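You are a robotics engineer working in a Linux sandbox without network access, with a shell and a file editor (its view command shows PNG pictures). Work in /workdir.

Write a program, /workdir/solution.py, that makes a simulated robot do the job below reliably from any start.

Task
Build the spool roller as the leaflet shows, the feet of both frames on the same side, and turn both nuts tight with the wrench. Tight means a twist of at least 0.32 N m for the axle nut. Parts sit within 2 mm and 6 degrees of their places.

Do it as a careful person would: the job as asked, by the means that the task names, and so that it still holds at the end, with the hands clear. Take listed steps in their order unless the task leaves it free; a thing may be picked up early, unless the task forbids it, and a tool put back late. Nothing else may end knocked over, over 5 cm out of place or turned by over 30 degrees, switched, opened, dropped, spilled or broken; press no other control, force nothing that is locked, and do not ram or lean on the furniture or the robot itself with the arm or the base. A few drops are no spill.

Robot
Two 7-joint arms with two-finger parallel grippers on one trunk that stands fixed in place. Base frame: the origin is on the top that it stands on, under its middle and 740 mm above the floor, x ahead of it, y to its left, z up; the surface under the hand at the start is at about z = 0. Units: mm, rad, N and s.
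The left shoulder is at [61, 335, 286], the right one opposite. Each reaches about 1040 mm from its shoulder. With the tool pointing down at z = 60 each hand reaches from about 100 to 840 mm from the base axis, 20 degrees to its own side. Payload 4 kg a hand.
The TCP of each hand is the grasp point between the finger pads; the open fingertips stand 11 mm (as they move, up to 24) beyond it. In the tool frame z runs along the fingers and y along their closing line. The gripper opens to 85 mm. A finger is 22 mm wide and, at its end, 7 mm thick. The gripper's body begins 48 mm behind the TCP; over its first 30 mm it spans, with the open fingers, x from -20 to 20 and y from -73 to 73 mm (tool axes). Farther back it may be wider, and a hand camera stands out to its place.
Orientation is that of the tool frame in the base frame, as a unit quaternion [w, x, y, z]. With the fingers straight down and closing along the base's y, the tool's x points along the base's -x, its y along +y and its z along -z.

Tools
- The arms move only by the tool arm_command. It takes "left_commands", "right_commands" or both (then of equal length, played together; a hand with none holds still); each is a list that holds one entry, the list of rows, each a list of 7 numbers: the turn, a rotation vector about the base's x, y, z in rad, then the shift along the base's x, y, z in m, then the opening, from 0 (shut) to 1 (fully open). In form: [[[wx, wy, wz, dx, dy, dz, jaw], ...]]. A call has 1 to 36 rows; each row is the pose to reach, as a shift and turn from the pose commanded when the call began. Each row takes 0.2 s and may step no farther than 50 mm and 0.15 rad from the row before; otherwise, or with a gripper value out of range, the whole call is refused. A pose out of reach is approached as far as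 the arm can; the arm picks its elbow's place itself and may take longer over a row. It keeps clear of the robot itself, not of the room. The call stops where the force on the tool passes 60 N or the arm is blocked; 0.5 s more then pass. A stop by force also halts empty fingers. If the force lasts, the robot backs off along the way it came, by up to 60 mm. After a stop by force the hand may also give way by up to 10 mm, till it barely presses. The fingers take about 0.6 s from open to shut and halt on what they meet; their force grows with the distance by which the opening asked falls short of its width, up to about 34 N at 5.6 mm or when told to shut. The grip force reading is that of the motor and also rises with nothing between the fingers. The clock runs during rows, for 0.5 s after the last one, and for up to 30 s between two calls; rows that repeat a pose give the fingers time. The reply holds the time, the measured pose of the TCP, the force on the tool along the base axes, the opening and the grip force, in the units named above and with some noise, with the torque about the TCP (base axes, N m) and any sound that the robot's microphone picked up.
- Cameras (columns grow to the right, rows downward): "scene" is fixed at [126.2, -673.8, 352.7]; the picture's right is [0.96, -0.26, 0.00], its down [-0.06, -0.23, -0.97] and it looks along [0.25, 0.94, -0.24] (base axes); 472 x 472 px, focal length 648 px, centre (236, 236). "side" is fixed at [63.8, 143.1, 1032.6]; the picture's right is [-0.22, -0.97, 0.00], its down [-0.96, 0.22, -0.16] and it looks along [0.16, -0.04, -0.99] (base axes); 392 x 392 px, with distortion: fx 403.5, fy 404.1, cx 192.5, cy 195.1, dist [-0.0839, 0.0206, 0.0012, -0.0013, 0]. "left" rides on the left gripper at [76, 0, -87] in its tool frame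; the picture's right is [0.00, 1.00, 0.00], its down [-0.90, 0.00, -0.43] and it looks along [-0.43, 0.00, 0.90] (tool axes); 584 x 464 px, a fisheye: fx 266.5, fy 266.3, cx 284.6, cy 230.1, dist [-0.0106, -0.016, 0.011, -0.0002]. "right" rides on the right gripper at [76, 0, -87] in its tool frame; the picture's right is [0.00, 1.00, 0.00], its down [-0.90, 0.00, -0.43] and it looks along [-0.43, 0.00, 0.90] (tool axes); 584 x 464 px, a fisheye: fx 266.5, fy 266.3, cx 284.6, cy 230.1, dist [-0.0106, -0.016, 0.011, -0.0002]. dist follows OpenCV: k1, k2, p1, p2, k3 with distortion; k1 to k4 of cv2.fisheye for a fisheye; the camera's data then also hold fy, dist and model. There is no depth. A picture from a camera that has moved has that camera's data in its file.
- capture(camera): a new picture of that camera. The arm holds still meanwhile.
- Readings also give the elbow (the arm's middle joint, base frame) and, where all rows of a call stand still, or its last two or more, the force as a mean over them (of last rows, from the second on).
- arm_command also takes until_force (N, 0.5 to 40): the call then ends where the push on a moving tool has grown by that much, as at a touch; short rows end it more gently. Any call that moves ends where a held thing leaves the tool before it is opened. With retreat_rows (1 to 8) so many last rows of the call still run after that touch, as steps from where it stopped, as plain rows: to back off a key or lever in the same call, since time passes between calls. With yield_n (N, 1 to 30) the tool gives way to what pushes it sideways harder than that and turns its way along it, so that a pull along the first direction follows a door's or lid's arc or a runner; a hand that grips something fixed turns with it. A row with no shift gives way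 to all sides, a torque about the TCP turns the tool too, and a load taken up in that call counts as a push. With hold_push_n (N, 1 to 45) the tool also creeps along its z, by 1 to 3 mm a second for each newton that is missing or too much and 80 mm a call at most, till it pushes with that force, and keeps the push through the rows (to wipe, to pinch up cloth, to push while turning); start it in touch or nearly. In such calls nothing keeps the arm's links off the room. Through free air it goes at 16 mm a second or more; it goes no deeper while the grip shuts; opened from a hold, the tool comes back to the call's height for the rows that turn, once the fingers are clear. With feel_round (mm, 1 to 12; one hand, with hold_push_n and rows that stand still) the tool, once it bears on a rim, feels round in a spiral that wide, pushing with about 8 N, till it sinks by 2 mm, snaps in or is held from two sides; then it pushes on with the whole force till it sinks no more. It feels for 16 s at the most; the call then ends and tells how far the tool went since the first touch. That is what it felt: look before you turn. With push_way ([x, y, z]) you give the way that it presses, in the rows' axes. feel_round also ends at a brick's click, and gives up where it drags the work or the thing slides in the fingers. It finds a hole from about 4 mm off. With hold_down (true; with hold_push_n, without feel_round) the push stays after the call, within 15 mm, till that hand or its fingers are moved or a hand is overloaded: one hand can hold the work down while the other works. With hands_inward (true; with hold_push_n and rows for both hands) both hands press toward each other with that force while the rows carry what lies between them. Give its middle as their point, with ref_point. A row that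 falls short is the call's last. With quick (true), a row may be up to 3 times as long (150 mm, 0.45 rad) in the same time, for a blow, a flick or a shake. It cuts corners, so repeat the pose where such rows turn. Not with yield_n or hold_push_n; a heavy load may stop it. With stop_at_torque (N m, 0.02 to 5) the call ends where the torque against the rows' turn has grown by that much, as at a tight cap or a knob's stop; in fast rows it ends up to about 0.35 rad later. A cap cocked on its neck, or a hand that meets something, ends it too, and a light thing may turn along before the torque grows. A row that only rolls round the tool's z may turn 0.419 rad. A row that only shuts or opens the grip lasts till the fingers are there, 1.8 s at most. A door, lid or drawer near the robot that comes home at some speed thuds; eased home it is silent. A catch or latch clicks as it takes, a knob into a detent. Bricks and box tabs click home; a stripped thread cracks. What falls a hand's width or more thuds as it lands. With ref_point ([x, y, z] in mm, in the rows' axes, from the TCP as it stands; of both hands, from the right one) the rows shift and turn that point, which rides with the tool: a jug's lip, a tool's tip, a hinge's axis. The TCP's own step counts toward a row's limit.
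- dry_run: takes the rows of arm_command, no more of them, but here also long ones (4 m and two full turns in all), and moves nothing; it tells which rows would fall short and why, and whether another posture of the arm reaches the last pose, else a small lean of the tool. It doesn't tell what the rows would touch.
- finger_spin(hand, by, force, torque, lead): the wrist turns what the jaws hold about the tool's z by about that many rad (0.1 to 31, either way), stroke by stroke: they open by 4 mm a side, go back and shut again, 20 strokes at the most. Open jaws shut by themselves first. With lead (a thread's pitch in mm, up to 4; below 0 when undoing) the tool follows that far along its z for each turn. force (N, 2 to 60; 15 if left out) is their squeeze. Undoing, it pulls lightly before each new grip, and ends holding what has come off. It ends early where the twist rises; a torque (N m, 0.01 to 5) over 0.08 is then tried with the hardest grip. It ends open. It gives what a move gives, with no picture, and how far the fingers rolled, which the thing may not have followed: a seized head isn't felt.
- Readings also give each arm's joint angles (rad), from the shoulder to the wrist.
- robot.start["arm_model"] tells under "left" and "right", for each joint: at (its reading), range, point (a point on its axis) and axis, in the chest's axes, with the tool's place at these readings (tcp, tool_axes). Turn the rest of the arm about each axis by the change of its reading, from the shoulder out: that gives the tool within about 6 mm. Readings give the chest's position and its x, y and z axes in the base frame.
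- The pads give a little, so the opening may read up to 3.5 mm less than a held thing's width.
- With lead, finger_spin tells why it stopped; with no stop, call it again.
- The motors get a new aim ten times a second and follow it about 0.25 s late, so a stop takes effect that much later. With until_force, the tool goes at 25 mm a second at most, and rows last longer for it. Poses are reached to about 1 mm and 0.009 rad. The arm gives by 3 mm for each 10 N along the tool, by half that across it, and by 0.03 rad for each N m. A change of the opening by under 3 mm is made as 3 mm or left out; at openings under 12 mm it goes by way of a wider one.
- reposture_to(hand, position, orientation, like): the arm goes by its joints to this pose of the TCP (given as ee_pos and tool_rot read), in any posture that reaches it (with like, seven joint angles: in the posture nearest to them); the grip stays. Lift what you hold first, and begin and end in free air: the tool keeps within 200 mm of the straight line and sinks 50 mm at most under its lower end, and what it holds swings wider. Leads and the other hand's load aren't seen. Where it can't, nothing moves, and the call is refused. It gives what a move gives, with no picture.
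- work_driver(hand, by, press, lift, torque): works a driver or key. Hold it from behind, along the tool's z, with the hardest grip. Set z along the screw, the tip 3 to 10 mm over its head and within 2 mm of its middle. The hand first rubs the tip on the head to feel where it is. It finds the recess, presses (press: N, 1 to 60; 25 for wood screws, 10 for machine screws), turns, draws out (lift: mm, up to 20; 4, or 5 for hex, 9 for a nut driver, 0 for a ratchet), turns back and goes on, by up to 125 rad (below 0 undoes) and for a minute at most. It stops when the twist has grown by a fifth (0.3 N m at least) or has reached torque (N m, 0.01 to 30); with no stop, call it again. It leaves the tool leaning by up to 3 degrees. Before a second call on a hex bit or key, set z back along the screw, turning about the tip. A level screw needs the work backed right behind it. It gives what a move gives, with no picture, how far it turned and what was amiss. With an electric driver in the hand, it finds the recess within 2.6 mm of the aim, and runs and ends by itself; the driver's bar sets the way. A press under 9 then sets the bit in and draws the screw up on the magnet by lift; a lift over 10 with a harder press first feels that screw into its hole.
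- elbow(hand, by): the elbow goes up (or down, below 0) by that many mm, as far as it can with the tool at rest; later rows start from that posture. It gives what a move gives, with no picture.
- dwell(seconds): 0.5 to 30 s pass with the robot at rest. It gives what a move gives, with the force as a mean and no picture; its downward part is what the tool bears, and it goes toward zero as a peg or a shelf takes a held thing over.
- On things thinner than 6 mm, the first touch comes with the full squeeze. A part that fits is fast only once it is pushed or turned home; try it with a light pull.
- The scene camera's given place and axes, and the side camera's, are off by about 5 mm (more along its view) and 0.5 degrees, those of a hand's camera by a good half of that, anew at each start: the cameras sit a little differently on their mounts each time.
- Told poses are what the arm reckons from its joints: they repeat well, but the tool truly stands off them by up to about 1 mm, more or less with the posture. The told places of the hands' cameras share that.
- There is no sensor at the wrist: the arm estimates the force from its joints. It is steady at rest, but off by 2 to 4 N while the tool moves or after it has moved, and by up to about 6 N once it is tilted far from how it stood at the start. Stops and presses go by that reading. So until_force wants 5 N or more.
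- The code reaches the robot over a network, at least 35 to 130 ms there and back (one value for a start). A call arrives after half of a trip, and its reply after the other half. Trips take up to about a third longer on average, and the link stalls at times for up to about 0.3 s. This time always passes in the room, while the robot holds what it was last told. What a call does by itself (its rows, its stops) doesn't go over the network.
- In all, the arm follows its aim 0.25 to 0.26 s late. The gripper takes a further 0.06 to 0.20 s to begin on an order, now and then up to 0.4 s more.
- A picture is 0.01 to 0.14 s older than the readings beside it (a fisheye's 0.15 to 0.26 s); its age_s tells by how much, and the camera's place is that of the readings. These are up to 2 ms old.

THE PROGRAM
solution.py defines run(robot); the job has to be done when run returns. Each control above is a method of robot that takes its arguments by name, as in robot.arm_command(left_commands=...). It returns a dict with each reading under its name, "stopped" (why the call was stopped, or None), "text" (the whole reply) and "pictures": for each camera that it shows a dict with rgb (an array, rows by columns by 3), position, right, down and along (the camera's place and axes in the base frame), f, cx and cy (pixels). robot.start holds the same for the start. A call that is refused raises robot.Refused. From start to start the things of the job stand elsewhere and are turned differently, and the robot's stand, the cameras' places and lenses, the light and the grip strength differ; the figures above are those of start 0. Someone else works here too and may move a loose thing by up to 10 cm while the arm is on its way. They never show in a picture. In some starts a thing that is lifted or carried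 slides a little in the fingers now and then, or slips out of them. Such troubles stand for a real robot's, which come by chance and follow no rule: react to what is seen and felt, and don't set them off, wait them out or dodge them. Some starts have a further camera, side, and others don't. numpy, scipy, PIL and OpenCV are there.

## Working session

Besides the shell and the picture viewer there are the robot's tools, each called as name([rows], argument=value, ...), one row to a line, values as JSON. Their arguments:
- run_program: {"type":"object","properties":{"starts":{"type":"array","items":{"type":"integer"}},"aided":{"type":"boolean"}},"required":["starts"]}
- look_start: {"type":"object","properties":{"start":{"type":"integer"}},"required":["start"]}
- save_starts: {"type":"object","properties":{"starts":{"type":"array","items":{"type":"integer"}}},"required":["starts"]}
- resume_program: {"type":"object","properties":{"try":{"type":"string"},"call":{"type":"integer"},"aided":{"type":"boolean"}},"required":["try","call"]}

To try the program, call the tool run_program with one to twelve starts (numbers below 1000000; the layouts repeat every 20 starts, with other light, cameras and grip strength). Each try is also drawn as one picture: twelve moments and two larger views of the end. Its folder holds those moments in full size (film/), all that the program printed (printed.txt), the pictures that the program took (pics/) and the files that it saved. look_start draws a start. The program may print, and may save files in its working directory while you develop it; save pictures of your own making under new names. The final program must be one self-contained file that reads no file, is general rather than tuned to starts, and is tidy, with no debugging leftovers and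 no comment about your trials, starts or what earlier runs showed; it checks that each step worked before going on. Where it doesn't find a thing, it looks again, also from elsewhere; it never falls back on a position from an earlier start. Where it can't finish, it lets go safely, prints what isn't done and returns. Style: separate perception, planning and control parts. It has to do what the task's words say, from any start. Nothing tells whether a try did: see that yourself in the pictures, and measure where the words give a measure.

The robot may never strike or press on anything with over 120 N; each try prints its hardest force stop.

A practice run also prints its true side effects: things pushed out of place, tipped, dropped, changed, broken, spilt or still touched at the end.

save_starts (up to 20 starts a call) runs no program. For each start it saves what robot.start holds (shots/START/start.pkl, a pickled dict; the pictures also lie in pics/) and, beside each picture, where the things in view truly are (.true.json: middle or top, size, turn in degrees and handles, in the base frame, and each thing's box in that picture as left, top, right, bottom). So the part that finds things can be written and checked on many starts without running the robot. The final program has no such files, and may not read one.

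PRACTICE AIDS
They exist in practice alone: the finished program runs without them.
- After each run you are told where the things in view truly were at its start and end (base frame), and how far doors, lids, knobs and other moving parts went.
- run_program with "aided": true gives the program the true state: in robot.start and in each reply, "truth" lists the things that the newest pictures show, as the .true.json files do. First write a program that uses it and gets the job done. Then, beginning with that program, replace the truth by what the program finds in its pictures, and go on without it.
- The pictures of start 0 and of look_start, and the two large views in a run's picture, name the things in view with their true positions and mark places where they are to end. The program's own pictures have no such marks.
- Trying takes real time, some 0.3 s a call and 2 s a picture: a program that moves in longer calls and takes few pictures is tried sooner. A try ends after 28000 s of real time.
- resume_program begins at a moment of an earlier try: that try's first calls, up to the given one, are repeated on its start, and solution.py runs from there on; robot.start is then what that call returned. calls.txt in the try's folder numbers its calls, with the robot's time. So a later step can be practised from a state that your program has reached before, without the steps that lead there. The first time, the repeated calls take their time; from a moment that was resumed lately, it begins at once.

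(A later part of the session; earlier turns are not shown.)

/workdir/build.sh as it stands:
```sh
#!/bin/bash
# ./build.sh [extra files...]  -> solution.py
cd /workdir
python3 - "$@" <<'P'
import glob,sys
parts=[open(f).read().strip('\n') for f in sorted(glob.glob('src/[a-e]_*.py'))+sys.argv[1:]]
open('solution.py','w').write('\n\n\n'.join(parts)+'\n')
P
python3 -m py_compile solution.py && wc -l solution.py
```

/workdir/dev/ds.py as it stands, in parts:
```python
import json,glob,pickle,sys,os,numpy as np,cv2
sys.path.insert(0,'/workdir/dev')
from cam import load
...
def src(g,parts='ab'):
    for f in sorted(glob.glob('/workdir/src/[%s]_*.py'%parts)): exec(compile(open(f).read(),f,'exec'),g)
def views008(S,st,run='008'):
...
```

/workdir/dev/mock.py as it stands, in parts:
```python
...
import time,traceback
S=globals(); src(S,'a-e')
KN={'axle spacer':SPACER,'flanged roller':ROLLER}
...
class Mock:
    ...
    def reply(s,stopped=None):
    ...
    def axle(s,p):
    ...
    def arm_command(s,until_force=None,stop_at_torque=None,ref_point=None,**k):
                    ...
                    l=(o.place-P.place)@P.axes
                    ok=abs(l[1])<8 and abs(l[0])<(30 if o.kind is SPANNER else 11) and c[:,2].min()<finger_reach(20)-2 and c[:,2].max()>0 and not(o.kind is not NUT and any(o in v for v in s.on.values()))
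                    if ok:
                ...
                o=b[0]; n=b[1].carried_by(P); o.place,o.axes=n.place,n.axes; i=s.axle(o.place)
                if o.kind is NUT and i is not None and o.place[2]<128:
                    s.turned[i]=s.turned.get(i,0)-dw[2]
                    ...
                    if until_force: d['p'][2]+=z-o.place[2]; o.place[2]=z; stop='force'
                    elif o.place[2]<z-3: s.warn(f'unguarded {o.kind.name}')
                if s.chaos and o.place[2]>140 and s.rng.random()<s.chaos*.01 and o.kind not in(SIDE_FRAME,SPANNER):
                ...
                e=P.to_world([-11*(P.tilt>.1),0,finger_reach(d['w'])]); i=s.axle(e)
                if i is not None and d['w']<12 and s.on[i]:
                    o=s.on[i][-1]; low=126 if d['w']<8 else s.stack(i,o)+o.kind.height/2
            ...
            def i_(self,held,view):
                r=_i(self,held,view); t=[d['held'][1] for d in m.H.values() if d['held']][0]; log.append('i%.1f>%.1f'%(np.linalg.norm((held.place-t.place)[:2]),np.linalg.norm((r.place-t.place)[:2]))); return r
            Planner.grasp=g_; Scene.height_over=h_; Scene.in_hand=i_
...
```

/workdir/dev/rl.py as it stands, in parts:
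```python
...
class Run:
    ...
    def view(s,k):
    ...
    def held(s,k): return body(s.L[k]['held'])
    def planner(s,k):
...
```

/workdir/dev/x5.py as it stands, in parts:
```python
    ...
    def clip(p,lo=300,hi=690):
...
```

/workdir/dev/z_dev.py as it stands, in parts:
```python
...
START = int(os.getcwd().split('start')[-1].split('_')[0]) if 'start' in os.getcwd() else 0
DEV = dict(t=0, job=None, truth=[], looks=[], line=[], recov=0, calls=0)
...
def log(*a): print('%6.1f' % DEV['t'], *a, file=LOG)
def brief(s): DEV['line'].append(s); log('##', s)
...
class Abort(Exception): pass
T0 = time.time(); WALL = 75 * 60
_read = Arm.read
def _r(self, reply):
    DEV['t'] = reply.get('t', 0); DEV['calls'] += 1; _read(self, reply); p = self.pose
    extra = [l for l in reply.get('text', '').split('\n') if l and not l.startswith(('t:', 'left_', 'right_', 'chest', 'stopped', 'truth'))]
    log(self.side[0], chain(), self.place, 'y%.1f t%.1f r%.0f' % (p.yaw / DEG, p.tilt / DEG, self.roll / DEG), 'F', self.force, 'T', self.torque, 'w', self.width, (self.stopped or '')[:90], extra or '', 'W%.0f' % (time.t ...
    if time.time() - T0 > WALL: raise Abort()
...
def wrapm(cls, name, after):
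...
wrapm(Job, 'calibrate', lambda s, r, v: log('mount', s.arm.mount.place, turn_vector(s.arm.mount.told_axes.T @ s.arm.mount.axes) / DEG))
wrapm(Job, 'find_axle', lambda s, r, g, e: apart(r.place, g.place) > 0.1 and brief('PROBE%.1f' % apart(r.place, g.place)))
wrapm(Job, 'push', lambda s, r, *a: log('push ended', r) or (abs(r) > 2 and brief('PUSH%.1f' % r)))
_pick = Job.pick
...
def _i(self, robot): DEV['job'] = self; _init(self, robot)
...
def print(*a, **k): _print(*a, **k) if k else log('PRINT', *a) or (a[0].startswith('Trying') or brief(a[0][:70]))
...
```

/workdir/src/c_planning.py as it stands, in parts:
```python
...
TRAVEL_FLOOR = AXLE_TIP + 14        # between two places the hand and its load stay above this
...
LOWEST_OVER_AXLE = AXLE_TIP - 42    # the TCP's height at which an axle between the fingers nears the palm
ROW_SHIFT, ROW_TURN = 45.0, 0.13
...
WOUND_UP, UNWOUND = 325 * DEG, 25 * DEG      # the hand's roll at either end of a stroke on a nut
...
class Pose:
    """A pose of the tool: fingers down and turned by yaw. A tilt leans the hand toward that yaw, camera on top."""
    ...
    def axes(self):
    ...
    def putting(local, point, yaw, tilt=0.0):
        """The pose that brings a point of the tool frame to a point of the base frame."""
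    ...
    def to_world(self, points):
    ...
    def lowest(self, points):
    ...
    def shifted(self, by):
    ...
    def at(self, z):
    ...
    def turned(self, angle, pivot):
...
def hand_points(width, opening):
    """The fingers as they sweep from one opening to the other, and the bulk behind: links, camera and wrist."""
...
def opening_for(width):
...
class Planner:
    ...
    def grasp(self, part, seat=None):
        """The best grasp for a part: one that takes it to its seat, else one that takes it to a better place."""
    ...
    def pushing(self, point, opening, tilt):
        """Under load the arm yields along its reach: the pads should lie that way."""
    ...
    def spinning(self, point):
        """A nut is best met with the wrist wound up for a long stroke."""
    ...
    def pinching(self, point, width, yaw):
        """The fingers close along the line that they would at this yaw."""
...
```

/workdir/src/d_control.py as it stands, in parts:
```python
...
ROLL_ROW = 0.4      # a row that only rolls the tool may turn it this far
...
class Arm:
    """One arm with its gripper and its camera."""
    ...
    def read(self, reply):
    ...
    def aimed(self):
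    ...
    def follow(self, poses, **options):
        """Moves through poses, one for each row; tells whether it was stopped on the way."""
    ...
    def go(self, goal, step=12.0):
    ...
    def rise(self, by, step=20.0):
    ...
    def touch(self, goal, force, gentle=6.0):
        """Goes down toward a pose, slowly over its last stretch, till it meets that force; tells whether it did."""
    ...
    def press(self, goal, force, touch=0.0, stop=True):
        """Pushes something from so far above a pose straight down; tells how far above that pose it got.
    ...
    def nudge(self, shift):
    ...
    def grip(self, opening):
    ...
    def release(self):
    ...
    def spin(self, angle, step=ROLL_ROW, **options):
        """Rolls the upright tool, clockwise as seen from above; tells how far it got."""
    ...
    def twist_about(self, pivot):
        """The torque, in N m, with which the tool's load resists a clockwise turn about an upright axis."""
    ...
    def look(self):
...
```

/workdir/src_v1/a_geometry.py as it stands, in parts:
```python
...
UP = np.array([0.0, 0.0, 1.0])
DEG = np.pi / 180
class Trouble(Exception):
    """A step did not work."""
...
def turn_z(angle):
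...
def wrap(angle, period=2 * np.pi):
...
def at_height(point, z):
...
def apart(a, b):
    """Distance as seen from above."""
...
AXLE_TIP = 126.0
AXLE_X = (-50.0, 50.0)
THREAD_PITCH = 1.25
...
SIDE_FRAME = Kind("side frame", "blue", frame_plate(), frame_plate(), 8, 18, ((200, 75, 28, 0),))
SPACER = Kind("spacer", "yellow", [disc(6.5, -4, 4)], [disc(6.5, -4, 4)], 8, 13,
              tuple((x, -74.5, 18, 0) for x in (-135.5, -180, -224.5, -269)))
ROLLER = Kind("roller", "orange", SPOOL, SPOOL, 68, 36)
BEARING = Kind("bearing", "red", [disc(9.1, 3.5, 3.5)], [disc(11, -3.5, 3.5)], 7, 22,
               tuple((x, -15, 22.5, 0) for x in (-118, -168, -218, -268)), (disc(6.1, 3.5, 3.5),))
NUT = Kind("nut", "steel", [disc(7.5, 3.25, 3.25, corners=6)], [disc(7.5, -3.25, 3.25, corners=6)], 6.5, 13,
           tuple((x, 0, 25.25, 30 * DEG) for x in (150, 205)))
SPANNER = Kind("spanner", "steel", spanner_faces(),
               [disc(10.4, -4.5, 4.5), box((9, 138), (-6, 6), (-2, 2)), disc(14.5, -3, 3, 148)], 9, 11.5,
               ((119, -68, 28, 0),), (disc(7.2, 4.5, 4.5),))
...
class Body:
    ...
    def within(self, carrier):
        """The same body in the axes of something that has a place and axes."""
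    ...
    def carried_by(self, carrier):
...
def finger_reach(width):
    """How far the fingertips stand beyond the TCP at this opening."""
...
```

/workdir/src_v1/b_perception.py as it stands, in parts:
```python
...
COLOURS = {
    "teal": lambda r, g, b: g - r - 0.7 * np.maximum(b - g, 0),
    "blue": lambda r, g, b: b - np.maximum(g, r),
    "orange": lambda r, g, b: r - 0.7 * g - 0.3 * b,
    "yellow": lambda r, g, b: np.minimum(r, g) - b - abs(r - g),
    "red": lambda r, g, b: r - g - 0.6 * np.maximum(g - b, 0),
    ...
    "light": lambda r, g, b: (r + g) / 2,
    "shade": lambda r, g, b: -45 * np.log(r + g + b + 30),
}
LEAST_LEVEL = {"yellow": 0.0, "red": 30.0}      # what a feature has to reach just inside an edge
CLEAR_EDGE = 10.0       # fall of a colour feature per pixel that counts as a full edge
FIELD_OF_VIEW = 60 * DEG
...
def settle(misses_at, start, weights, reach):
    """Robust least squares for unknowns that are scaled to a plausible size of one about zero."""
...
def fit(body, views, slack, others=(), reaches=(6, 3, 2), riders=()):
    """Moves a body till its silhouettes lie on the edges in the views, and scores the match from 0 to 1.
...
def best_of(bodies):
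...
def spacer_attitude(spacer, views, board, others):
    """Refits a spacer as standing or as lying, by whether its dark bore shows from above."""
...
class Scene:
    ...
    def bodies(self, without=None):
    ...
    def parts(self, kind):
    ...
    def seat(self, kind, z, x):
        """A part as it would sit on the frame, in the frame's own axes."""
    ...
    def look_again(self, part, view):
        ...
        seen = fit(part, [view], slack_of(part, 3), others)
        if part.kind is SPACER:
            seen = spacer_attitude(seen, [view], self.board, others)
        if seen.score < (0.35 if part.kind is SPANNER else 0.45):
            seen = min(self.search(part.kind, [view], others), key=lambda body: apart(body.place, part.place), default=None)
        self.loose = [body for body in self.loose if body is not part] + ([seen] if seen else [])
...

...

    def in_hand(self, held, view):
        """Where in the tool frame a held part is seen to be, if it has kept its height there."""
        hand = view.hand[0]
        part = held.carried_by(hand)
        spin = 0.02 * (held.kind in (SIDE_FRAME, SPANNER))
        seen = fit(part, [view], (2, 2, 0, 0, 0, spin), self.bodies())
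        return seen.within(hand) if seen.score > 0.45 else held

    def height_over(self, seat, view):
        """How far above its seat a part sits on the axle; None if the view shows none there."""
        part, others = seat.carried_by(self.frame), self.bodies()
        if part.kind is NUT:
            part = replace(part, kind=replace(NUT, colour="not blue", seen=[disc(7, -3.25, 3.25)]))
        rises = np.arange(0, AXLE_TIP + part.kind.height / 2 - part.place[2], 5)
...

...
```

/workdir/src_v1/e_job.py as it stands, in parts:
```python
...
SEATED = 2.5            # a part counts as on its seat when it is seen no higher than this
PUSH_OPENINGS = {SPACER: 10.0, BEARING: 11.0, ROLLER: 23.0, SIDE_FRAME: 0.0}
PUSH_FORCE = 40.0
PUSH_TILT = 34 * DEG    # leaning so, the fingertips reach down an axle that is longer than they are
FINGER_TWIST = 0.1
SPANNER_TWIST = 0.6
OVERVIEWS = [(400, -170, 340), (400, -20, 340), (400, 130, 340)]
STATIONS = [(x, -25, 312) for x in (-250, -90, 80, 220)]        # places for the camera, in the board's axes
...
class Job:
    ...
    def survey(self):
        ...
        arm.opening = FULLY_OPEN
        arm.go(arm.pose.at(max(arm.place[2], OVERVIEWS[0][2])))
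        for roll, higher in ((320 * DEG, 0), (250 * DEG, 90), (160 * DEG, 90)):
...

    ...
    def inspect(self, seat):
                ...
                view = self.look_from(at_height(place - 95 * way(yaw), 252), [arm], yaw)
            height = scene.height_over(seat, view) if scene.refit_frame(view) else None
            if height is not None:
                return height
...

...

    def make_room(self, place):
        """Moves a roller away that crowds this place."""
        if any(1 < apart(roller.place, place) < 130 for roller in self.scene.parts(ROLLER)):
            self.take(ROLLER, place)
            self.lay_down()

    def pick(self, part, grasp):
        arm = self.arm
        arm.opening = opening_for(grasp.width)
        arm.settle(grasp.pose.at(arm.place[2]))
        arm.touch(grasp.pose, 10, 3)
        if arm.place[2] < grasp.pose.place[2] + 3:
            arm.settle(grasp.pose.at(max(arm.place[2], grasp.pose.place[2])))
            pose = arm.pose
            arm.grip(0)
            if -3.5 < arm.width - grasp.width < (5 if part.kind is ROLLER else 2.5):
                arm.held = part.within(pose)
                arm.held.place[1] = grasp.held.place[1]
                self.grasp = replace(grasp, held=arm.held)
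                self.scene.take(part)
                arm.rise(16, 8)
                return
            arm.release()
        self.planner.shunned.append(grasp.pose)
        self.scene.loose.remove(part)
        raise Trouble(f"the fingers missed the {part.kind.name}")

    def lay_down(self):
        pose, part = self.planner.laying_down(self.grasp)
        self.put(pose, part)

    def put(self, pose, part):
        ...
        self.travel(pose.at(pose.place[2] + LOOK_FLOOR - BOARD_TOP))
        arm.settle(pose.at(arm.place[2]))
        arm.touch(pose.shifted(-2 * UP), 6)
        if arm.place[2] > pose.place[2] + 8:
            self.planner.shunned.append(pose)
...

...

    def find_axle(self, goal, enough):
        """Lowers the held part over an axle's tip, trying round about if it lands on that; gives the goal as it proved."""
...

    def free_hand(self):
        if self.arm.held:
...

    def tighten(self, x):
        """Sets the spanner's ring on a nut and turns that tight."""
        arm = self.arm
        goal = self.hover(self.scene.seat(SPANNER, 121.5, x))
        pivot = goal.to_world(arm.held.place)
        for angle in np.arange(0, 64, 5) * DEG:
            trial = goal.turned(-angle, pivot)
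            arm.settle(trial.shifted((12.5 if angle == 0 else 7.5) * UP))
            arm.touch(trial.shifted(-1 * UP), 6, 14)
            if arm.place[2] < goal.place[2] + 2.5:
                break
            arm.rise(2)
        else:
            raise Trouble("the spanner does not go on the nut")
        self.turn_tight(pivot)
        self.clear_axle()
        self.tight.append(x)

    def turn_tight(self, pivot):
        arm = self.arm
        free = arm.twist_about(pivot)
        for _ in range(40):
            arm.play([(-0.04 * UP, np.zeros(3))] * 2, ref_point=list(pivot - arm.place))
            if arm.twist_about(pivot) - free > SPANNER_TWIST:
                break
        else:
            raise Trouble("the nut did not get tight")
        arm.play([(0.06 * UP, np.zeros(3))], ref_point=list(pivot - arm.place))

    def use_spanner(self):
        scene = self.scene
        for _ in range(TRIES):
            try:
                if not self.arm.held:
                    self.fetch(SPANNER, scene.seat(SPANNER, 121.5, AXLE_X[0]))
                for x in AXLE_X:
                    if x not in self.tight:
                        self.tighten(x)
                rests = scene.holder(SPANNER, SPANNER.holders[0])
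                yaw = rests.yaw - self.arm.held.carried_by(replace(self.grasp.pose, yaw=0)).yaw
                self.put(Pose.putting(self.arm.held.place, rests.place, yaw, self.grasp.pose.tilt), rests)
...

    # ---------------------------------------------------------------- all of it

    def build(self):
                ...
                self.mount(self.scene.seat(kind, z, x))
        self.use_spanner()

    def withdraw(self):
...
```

```bash
cd /workdir && cat > dev/ed.py <<'EOF'
def sub(path, old, new):
    path='/workdir/src/'+{'a':'a_geometry.py','b':'b_perception.py','c':'c_planning.py','d':'d_control.py','e':'e_job.py'}[path] if len(path)==1 else path
    s=open(path).read(); assert s.count(old)==1,(path,old,s.count(old)); open(path,'w').write(s.replace(old,new))
def between(path, a, b, new):
    path='/workdir/src/'+{'a':'a_geometry.py','b':'b_perception.py','c':'c_planning.py','d':'d_control.py','e':'e_job.py'}[path] if len(path)==1 else path
    s=open(path).read(); assert s.count(a)==1,(a,s.count(a)); i=s.index(a); j=s.index(b,i+1) if b else len(s); open(path,'w').write(s[:i]+new+s[j:])
EOF
cd dev && python3 - <<'EOF'
from ed import *
sub('b','''    "shade": lambda r, g, b: -45 * np.log(r + g + b + 30),
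''','''    "dark": lambda r, g, b: -(r + g + b) / 3,
    "dim red": lambda r, g, b: 2 * COLOURS["red"](r, g, b),
''')
sub('b','''CLEAR_EDGE =''','''SHADED = {SPACER: replace(SPACER, colour="dark"), BEARING: replace(BEARING, colour="dim red"),
          NUT: replace(NUT, colour="dark", seen=NUT.solid)}      # how parts look between the fingers
CLEAR_EDGE =''')
between('b','    def in_hand(','    def height_over','''    def in_hand(self, held, view):
        """Where in the tool frame a held part is seen to be. Of a small one only a slide along the fingers shows well."""
        hand, long = view.hand[0], held.kind in (SIDE_FRAME, SPANNER)
        part = replace(held, kind=SHADED.get(held.kind, held.kind)).carried_by(hand)
        slack = (2, 2, 2, 0, 0, 0.02) if long else (0.3, 0.3, 2, 0, 0, 0)
        seen = best_of(fit(replace(part, place=part.place + by * hand.axes[:, 2]), [view], slack, self.bodies(), (4, 2))
                       for by in (0, -4, 4, -8, 8, 12)).within(hand)
        slide = seen.place[2] - held.place[2] - 0.5
        if seen.score < 0.45 or not (long or abs(slide) > 1.5):
            return held
        return seen if long else replace(held, place=held.place + slide * UP)

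''')
sub('b','''        if part.kind is SPACER:
            seen = spacer_attitude(seen, [view], self.board, others)
        if seen.score < (0.35 if part.kind is SPANNER else 0.45):
''','''        if part.kind is SPACER and (min(part.score, seen.score) < 0.35 or apart(seen.place, part.place) > 2.5):
            seen = spacer_attitude(seen, [view], self.board, others)
        if seen.score < (0.35 if part.kind in (SPACER, SPANNER) else 0.45):
''')

sub('e','''PUSH_FORCE = 40.0
''','''PUSH_FORCE = 38.0
''')
sub('e','''PUSH_OPENINGS =''','''FELT_SEATED = 1.6       # or when it is felt no higher than this
PUSH_OPENINGS =''')
sub('e','''        arm.go(arm.pose.at(max(arm.place[2], OVERVIEWS[0][2])))''','''        arm.go(arm.pose.at(max(arm.place[2], OVERVIEWS[0][2])), ROW_SHIFT)''')
sub('e','''            height = scene.height_over(seat, view) if scene.refit_frame(view) else None
''','''            height = scene.height_over(seat, view) if scene.refit_frame(view, [seat.carried_by(scene.frame)]) else None
''')
between('e','    def make_room(','    def lay_down','''    def make_room(self, place):
        """Moves a roller away that crowds this place; else forgets the part there, so that it is looked for anew."""
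        scene = self.scene
        if any(1 < apart(roller.place, place) < 130 for roller in scene.parts(ROLLER)):
            self.take(ROLLER, place)
            self.lay_down()
        else:
            scene.loose = [part for part in scene.loose if apart(part.place, place) > 1]

    def pick(self, part, grasp):
        arm = self.arm
        arm.opening = opening_for(grasp.width)
        arm.go(grasp.pose.at(arm.place[2]))
        arm.touch(grasp.pose, 10, 3)
        if arm.place[2] < grasp.pose.place[2] + 3:
            pose = arm.pose
            arm.grip(0)
            if -3.5 < arm.width - grasp.width < 2.5 or (arm.width > 5 and not part.upright):
                arm.held = part.within(pose)
                arm.held.place[1] = grasp.held.place[1]
                self.grasp = replace(grasp, held=arm.held)
                self.scene.take(part)
                arm.rise(16, 8)
                return
            arm.release()
        self.planner.shunned.append(grasp.pose)
        self.scene.loose.remove(part)
        raise Trouble(f"the fingers missed the {part.kind.name}")

''')
sub('e','''        arm.settle(pose.at(arm.place[2]))
        arm.touch(pose.shifted(-2 * UP), 6)
        if arm.place[2] > pose.place[2] + 8:''','''        arm.touch(pose.shifted(-2 * UP), 6)
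        if arm.place[2] > pose.place[2] + 12:''')
between('e','    def find_axle(','    def free_hand','''    def feel_for(self, goal, above, below, what):
        """Lowers the held part from above a pose till it gets below it, trying round about; gives the pose as it proved."""
        arm = self.arm
        for probe in PROBES:
            trial = goal.shifted(turn_z(goal.yaw) @ probe)
            arm.go(trial.shifted(above * UP))
            arm.touch(trial.shifted(-(below + 4) * UP), 6, above + 4)
            if arm.place[2] < goal.place[2] - below:
                return trial
            arm.rise(3)
        raise Trouble(f"the {arm.held.kind.name} does not go on the {what}")

    def thread_on(self, seat):
        """Puts the held part on its axle and lets it go there."""
        arm, kind = self.arm, seat.kind
        goal = self.hover(seat)
        on_tip = self.sunk(goal, 0)
        if kind is BEARING:         # it grips the axle, so the fingers only start it
            arm.go(on_tip.shifted(4 * UP))
            arm.press(on_tip.shifted(-2 * UP), 20)
        elif kind is NUT:
            self.feel_for(on_tip, 3, 1, "axle")
            arm.held = None
            self.stroke()
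        else:
            goal = self.feel_for(on_tip, 3, 7, "axle").at(goal.place[2])
            arm.touch(goal.at(max(goal.place[2] - 4, LOWEST_OVER_AXLE)), 8, 10)
            if kind is ROLLER and arm.place[2] > goal.place[2] + 3.5:
                arm.rise(3)
                self.feel_for(goal.shifted(6 * UP), 3, 2.5, "bearing")
        arm.release()
        self.clear_axle()

    def clear_axle(self):
        arm = self.arm
        arm.rise(max(TRAVEL_FLOOR - arm.pose.lowest(hand_points(0, round(arm.width))[0]), 0), 25)

    def reach_over(self, arm, goal, opening):
        """Brings the fingertips over an axle, straight above a pose."""
        self.use(arm)
        self.travel(goal.shifted((TRAVEL_FLOOR - goal.lowest(hand_points(0, round(opening))[0])) * UP), opening)

    def stroke(self):
        """Turns the nut between the fingers as far as the wrist goes; tells whether it got snug before that."""
        arm = self.arm
        angle = arm.roll - UNWOUND
        arm.nudge(-(0.3 + THREAD_PITCH * angle / (2 * np.pi)) * UP)
        arm.spin(angle, stop_at_torque=FINGER_TWIST)
        return bool(arm.stopped)

    def run_down(self, seat):
        """Spins a nut that is on its thread down till it is snug."""
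        part = seat.carried_by(self.scene.frame)
        arm, goal = self.planner.spinning(part.place - 0.5 * UP)
        self.reach_over(arm, goal, opening_for(NUT.width))
        for _ in range(14):
            arm.go(replace(goal, yaw=arm.aimed.yaw))
            arm.grip(0)
            if abs(arm.width - NUT.width) > 2.5:
                raise Trouble("the nut is not on its thread")
            snug = self.stroke()
            arm.release()
            if snug:
                return self.clear_axle()
            arm.spin(-((WOUND_UP + 10 * DEG - arm.roll) // (60 * DEG)) * 60 * DEG)      # the pads meet flats again
        raise Trouble("the nut turns without end")

    def push(self, goal, force, height):
        """Pushes a part from so high down to a hard stop at this pose; tells how far above that it stayed."""
        height = self.arm.press(goal, force, height)
        if height > 1 and force == PUSH_FORCE:      # a tight fit: go on from a load that is already there
            self.arm.nudge(-6 * UP)
            height = self.arm.press(goal, force, height)
        return height

    def push_home(self, seat, height):
        """Pushes a part down with the fingertips astride the axle; tells how far above its seat it was felt to stay."""
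        part = seat.carried_by(self.scene.frame)
        opening, top = PUSH_OPENINGS[seat.kind], part.place + part.kind.height / 2 * UP
        force = PUSH_FORCE if seat.kind is BEARING else 15
        short = max(LOWEST_OVER_AXLE - finger_reach(opening) - top[2], 0)       # by which an upright hand falls short
        if not short or height > short + 25:
            arm, goal = self.planner.pushing(top + short * UP, opening, 0)
            tip = goal.shifted((AXLE_TIP - top[2] - short) * UP)
            proud = top[2] + height - AXLE_TIP
            self.reach_over(arm, goal, 0 if proud > -3 else opening)
            if proud > -3:      # shut fingers bring it level with the tip
                self.push(tip, force, proud)
                arm.go(tip.shifted(4 * UP))
                arm.grip(opening)
                height -= proud
            arm.go(tip.shifted(2.5 * UP))
            height = short + (arm.press(goal, force, height - short, False) if short else self.push(goal, force, height))
            self.leave_push(goal)
        if short and height <= short + 25:
            arm, goal = self.planner.pushing(top, opening, PUSH_TILT)
            self.reach_over(arm, goal, opening + 12)
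            arm.go(goal.shifted((height + 14) * UP))
            arm.grip(opening)
            height = self.push(goal, force, height)
            self.leave_push(goal)
        return height

    def leave_push(self, goal):
        arm = self.arm
        arm.go(goal.at(arm.place[2] + 8))
        arm.grip(arm.opening + 12)
        self.clear_axle()

    def centre_roller(self, seat):
        """Pinches the top of a roller from two sides, which sets it straight round its axle."""
        top = at_height(seat.carried_by(self.scene.frame).place, 86)
        for yaw in self.scene.frame.yaw + np.array([45, 135]) * DEG:
            arm, goal = self.planner.pinching(top, ROLLER.width, yaw)
            self.reach_over(arm, goal, ROLLER.width + 16)
            arm.touch(goal, 10, 0)
            arm.grip(0)
            arm.release()
            self.clear_axle()

    def send_home(self, seat, height):
        """Gets a part that is on the axle, so high over its seat, down onto it."""
        if seat.kind is NUT:
            self.run_down(seat)
            height = self.inspect(seat)
            if height is None or height > SEATED:
                raise Trouble("the nut is not down on the frame")
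        elif seat.kind in (BEARING, ROLLER) or height > SEATED:
            height = self.push_home(seat, height)
            if FELT_SEATED < height < 9 and seat.kind in (BEARING, ROLLER) and seat.place[2] > 40:
                self.centre_roller(seat)
                height = self.push_home(seat, height)
            if not -2.5 < height < FELT_SEATED:
                raise Trouble(f"the {seat.kind.name} is not down on its seat")

    def mount(self, seat):
        """Gets one part onto its seat, whatever comes between."""
        height = None
        for _ in range(TRIES):
            if height is None:
                if not self.attempt(self.fetch, seat.kind, seat):
                    continue
                self.attempt(self.thread_on, seat)
                height = self.inspect(seat)
            if height is not None:
                if self.attempt(self.send_home, seat, height):
                    self.scene.mounted.append(seat)
                    return
                height = self.inspect(seat)
        raise Trouble(f"a {seat.kind.name} could not be mounted")

    def attempt(self, step, *arguments):
        """Tells whether a step worked; if not, the hand is free again."""
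        try:
            step(*arguments)
            return True
        except Trouble as trouble:
            self.recover(trouble)
            return False

    def recover(self, trouble):
        print(f"Trying again: {trouble}.")
        for _ in range(3):
            try:
                self.free_hand()
                if isinstance(trouble, NoRoom) and trouble.place is not None:
                    self.make_room(trouble.place)
                return
            except Trouble as further:
                print(f"Trying again: {further}.")
        raise trouble

''')
between('e','    def tighten(','    # ---------------------------------------------------------------- all of it','''    def tighten(self, x):
        """Sets the spanner's ring on a nut and turns that tight."""
        arm = self.arm
        goal = self.hover(self.scene.seat(SPANNER, SPANNER_ON_NUT, x))
        pivot = goal.to_world(arm.held.place)
        for angle in np.arange(0, 64, 5) * DEG:
            trial = goal.turned(-angle, pivot)
            arm.go(trial.shifted((12.5 if angle == 0 else 7.5) * UP))
            arm.touch(trial.shifted(-2 * UP), 6, 15)
            if arm.place[2] < goal.place[2] + 2.5:
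                break
            arm.rise(2)
        else:
            raise Trouble("the spanner does not go on the nut")
        arm.go(trial.at(arm.place[2] + 0.5))
        self.turn_tight(pivot)
        self.clear_axle()
        self.tight.append(x)

    def turn_tight(self, pivot):
        arm = self.arm
        free = arm.twist_about(pivot)
        for _ in range(40):
            arm.follow([arm.aimed.turned(-0.04, pivot)] * 2)
            if arm.twist_about(pivot) - free > SPANNER_TWIST:
                break
        else:
            raise Trouble("the nut did not get tight")
        arm.follow([arm.aimed.turned(0.06, pivot)] * 2)

    def tighten_both(self):
        scene = self.scene
        self.fetch(SPANNER, scene.seat(SPANNER, SPANNER_ON_NUT, AXLE_X[0]))
        for x in AXLE_X:
            if x not in self.tight:
                self.tighten(x)
        rests = scene.holder(SPANNER, SPANNER.holders[0])
        yaw = rests.yaw - self.arm.held.carried_by(replace(self.grasp.pose, yaw=0)).yaw
        self.put(Pose.putting(self.arm.held.place, rests.place, yaw, self.grasp.pose.tilt), rests)

''')
sub('e','''        self.use_spanner()
''','''        if not any(self.attempt(self.tighten_both) for _ in range(TRIES)):
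            raise Trouble("the work with the spanner could not be finished")
''')
sub('e','''OVERVIEWS =''','''SPANNER_ON_NUT = 121.5
OVERVIEWS =''')
EOF
grep -n "settle(" /workdir/src/[c-e]*.py
cd /workdir && python3 - <<'EOF'
import sys; sys.path.insert(0,'dev')
from ed import *
z='/workdir/dev/z_dev.py'
sub(z,"wrapm(Job, 'find_axle', lambda s, r, g, e: apart(r.place, g.place) > 0.1 and brief('PROBE%.1f' % apart(r.place, g.place)))","wrapm(Job, 'feel_for', lambda s, r, g, *e: (apart(r.place, g.place) > 0.1 or e[-1] != 'axle') and brief('PROBE%s%.1f' % (e[-1][0], apart(r.place, g.place))))")
sub(z,"wrapm(Job, 'push', lambda s, r, *a: log('push ended', r) or (abs(r) > 2 and brief('PUSH%.1f' % r)))","wrapm(Job, 'push_home', lambda s, r, *a: brief('f%.1f' % r))\nwrapm(Job, 'centre_roller', lambda s, r, *a: brief('CENTRE'))\nwrapm(Arm, 'press', lambda s, r, *a: log('press ended %.2f' % r))")
sub(z,"WALL = 75 * 60","WALL = 90 * 60")
sub(z,"'F', self.force,","'d', self.place - getattr(self, 'aim', self.place), 'F', self.force,")
sub(z,"""_read = Arm.read
def _r(self, reply):
    DEV['t'] = reply.get('t', 0); DEV['calls'] += 1; _read(self, reply); p = self.pose
""","""_read, _play = Arm.read, Arm.play
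def _pl(self, rows, **o):
    DEV['aim'] = self.aim + rows[-1][1]; _play(self, rows, **o)
Arm.play = _pl
def _r(self, reply):
    DEV['t'] = reply.get('t', 0); DEV['calls'] += 1; _read(self, reply); p = self.pose; DEV['reply'] = reply
""")
sub(z,"self.place - getattr(self, 'aim', self.place)","np.round(self.place - DEV.get('aim', self.place), 1)")
EOF
cat > dev/y1.py <<'EOF'
# experiment: nut and spanner variants
def _turn_tight(self, pivot):
    arm = self.arm; free = arm.twist_about(pivot); out = []; y0 = arm.pose.yaw
    limit = 2.0 if self.tight and START % 2 else 0.7
    for _ in range(70):
        arm.follow([arm.aimed.turned(-0.04, pivot)] * 2)
        out.append('%.2f:%.2f' % (wrap(y0 - arm.pose.yaw), arm.twist_about(pivot) - free)); log('twist', out[-1], '%.2f lag %.3f' % (arm.twist_about(pivot), wrap(arm.pose.yaw - arm.aimed.yaw)))
        if arm.twist_about(pivot) - free > limit or wrap(y0 - arm.pose.yaw) > 2.0: break
    brief('twist ' + out[-1]); arm.look()
    arm.follow([arm.aimed.turned(0.06, pivot)] * 2)
Job.turn_tight = _turn_tight
_spin = Arm.spin
def _s(self, angle, step=ROLL_ROW, **o):
    if o:
        slow = DEV.get('turned', 0) > 27 and START % 3
        o = dict(stop_at_torque=(0.1, 0.07, 0.12)[START % 3]); step = 0.14 if slow else step
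        if slow: angle = min(angle, 35.9 * 0.14)
    try: r = _spin(self, angle, step, **o)
    except self.robot.Refused as e:
        brief('REFUSED ' + str(e)[:150]); r = _spin(self, np.clip(angle, -3, 3), 0.14, **o)
    if o:
        DEV['turned'] = DEV.get('turned', 0) + r; log('turned', DEV['turned'])
        if self.stopped: brief('snug%.1f' % DEV['turned']); DEV['turned'] = 0
    return r
Arm.spin = _s
EOF
./build.sh dev/z_dev.py dev/y1.py
python3 - <<'EOF'
import sys; sys.path.insert(0,'/workdir/dev')
from ed import *
m='/workdir/dev/mock.py'
sub(m,"r=_i(self,held,view); t=","r=held; t=")
sub(m,"if o.kind is NUT and i is not None and o.place[2]<128:","if o.kind is NUT and i is not None and o.place[2]<128.5:")
sub(m,"elif o.place[2]<z-3: s.warn","elif o.place[2]<z-7: s.warn")
sub(m,"and not(o.kind is not NUT and any(o in v for v in s.on.values()))","and not(o.kind not in (NUT,) and any(o in v for v in s.on.values()))")
sub(m,"if i is not None and d['w']<12 and s.on[i]:","if i is not None and d['w']<(24 if s.on[i] and s.on[i][-1].kind is ROLLER else 12) and s.on[i]:")
EOF
cd dev && (timeout 400 python3 mock.py 3 10 > /tmp/m1.txt 2>&1 & timeout 400 python3 mock.py 1 9 > /tmp/m2.txt 2>&1; wait; cat /tmp/m1.txt /tmp/m2.txt | cut -c1-600)
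```

```text
1931 solution.py
== layout 3
   !! hits axle frame Pose(place=array([253.68, 107.36, 147.86]), yaw=np.float64(-2.093808006531556), tilt=np.float64(0.0)) t 107
   !! hits bearing Pose(place=array([252.5 , 104.62, 132.86]), yaw=np.float64(-2.093808006531556), tilt=np.float64(0.0)) t 108
   !! hits spacer Pose(place=array([251.09, 110.1 ,  53.49]), yaw=np.float64(-4.1884149040259455), tilt=np.float64(0.5936359417128185)) t 131
   !! hits board Pose(place=array([249.1 , 105.39,  35.99]), yaw=np.float64(-4.1884149040259455), tilt=np.float64(0.5936359417128185)) t 132
Trying again: the bearing is not down on its seat.
Trying again: the bearing is not down on its seat.
Trying again: the bearing is not down on its seat.
Trying again: the bearing is not down on its seat.
Trying again: the bearing is not down on its seat.
Trying again: the bearing is not down on its seat.
Trying again: the bearing is not down on its seat.
Not done: a bearing could not be mounted.
   r:spac i0.4>0.4 h0.2 r:spac i0.1>0.1 h-0.1 r:bear i0.1>0.1 h94.8 h94.8 h94.7 h94.8 h94.7 h94.8 h94.5 h94.6
   t 388 calls 227 pics 27 cpu 28 [[26], [26]] {}
== layout 10
   !! hits axle frame Pose(place=array([302.46,   6.8 , 145.43]), yaw=np.float64(-2.095158876315323), tilt=np.float64(-6.011959059500143e-07)) t 111
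   !! hits bearing Pose(place=array([301.88,   6.  , 135.43]), yaw=np.float64(-2.095158876315323), tilt=np.float64(-6.011959059500143e-07)) t 112
   !! hits spacer Pose(place=array([306.8 ,   5.49,  53.63]), yaw=np.float64(-0.2623200033804327), tilt=np.float64(0.5932533849974644)) t 134
   !! hits board Pose(place=array([303.78,   1.36,  36.13]), yaw=np.float64(-0.2623200033804327), tilt=np.float64(0.5932533849974644)) t 135
   !! hits roller Pose(place=array([303.78,   1.36,  36.13]), yaw=np.float64(-0.2623200033804327), tilt=np.float64(0.5932533849974644)) t 135
Trying again: the bearing is not down on its seat.
Trying again: the bearing is not down on its seat.
Trying again: the bearing is not down on its seat.
Trying again: the bearing is not down on its seat.
Trying again: the bearing is not down on its seat.
Trying again: the bearing is not down on its seat.
Trying again: the bearing is not down on its seat.
Not done: a bearing could not be mounted.
   r:spac i0.4>0.4 h-0.0 r:spac i0.5>0.5 h-0.0 r:bear i0.2>0.2 h96.7 h95.1 h94.9 h95.1 h95.1 h95.1 h95.1 h95.1
   t 388 calls 229 pics 27 cpu 28 [[26], [26]] {}
== layout 1
   !! hits axle frame Pose(place=array([253.39,  56.14, 145.34]), yaw=np.float64(-2.0936233270022853), tilt=np.float64(5.8645724824012515e-05)) t 164
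   !! hits bearing Pose(place=array([252.58,  54.51, 132.84]), yaw=np.float64(-2.0936233270022853), tilt=np.float64(5.8645724824012515e-05)) t 165
   !! hits spacer Pose(place=array([251.04,  59.99,  53.61]), yaw=np.float64(-4.1881461044176715), tilt=np.float64(0.593694482439711)) t 188
   !! hits board Pose(place=array([248.8 ,  55.39,  36.11]), yaw=np.float64(-4.1881461044176715), tilt=np.float64(0.593694482439711)) t 189
Trying again: the bearing is not down on its seat.
Trying again: the bearing is not down on its seat.
Trying again: the bearing is not down on its seat.
Trying again: the bearing is not down on its seat.
Trying again: the bearing is not down on its seat.
Trying again: the bearing is not down on its seat.
Trying again: the bearing is not down on its seat.
Not done: a bearing could not be mounted.
   r:spac i0.2>0.2 h0.5 r:spac* r:spac* r:spac i0.2>0.2 h0.1 r:bear i0.0>0.0 h96.9 h94.5 h94.9 h94.5 h94.5 h94.9 h94.7 h94.8
   t 444 calls 253 pics 30 cpu 35 [[26], [26]] {}
== layout 9
   !! hits axle frame Pose(place=array([302.11, -42.94, 145.41]), yaw=np.float64(-2.3557048200573387), tilt=np.float64(5.999997589740091e-10)) t 109
   !! hits bearing Pose(place=array([301.47, -43.7 , 135.41]), yaw=np.float64(-2.3557048200573387), tilt=np.float64(5.999997589740091e-10)) t 110
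   !! hits spacer Pose(place=array([299.88, -38.98,  53.59]), yaw=np.float64(-4.189312832199715), tilt=np.float64(0.5936359878031865)) t 132
   !! hits board Pose(place=array([296.63, -42.93,  36.09]), yaw=np.float64(-4.189312832199715), tilt=np.float64(0.5936359878031865)) t 134
Trying again: the bearing is not down on its seat.
Trying again: the bearing is not down on its seat.
Trying again: the bearing is not down on its seat.
Trying again: the bearing is not down on its seat.
Trying again: the bearing is not down on its seat.
Trying again: the bearing is not down on its seat.
Trying again: the bearing is not down on its seat.
Not done: a bearing could not be mounted.
   r:spac i0.5>0.5 h0.1 r:spac i0.3>0.3 h0.5 r:bear i0.1>0.1 h96.0 h95.7 h95.7 h95.7 h95.8 h95.7 h95.6 h95.7
   t 384 calls 228 pics 27 cpu 26 [[26], [26]] {}
```

```bash
cd /workdir/dev && sed -i "s/^S=globals(); src(S,'a-e')$/S=globals(); src(S,'a-e'); DRIFT=0/" mock.py && (timeout 500 python3 mock.py 3 10 > /tmp/m1.txt 2>&1 & timeout 500 python3 mock.py 1 9 > /tmp/m2.txt 2>&1; wait; cat /tmp/m1.txt /tmp/m2.txt | sed 's/i0.[0-9]>0.[0-9] //g' | cut -c1-500)
```

```text
== layout 3
The spool roller is built and both nuts are tight.
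   r:spac h0.2 r:spac h-0.1 r:bear h91.4 r:bear h91.4 r:roll h0.3 r:roll* r:roll*/48 r:roll h0.2 r:bear h28.6 r:bear h28.8 r:spac h-0.1 r:spac/16 h0.1 r:side h0.3 r:nut h5.4 h0.7 l:nut h6.2 h0.5 l:span i0.1>0.1
   t 753 calls 460 pics 65 cpu 57 [[26, 34, 65, 96, 104, 112, 120], [26, 34, 65, 96, 104, 112, 120]] {0: np.float64(0.6405369605699314), 1: np.float64(0.6000000000000003)}
== layout 10
The spool roller is built and both nuts are tight.
   r:spac h-0.0 r:spac h-0.0 r:bear h91.4 r:bear h91.2 r:roll h0.5 r:roll* r:roll*/-36 r:roll h0.8 r:bear h28.8 r:bear h28.7 r:spac h-0.1 r:spac* r:spac h0.1 r:side h0.5 r:nut h5.4 h0.0 l:nut h6.1 h0.8 l:span i0.2>0.2
   t 797 calls 474 pics 66 cpu 59 [[26, 34, 65, 96, 104, 112, 120], [26, 34, 65, 96, 104, 112, 120]] {0: np.float64(0.640536960569927), 1: np.float64(0.6399999999999932)}
== layout 1
The spool roller is built and both nuts are tight.
   r:spac h0.5 r:spac* r:spac* r:spac h0.1 r:bear h91.3 r:bear h91.7 r:roll h0.4 r:roll h0.3 r:bear h28.9 r:bear h29.0 r:spac h-0.2 r:spac/8 h0.2 r:side h0.5 r:nut h5.7 h0.6 l:nut h6.4 h0.6 l:span i0.1>0.1
   t 759 calls 462 pics 66 cpu 59 [[26, 34, 65, 96, 104, 112, 120], [26, 34, 65, 96, 104, 112, 120]] {0: np.float64(0.6005369605699347), 1: np.float64(0.6000000000000003)}
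== layout 9
The spool roller is built and both nuts are tight.
   r:spac h0.1 r:spac h0.5 r:bear h91.5 r:bear h91.8 r:roll h0.4 r:roll h0.0 r:bear h28.9 r:bear h28.9 r:spac h0.2 r:spac* r:spac h0.0 r:side h0.5 l:nut h6.3 h1.0 l:nut h6.6 h0.4 l:span i0.0>0.0
   t 727 calls 447 pics 64 cpu 56 [[26, 34, 65, 96, 104, 112, 120], [26, 34, 65, 96, 104, 112, 120]] {0: np.float64(0.6005369605699348), 1: np.float64(0.6000000000000001)}
```

```bash
cd /workdir && ./build.sh dev/z_dev.py dev/y1.py
```

```text
1931 solution.py
```

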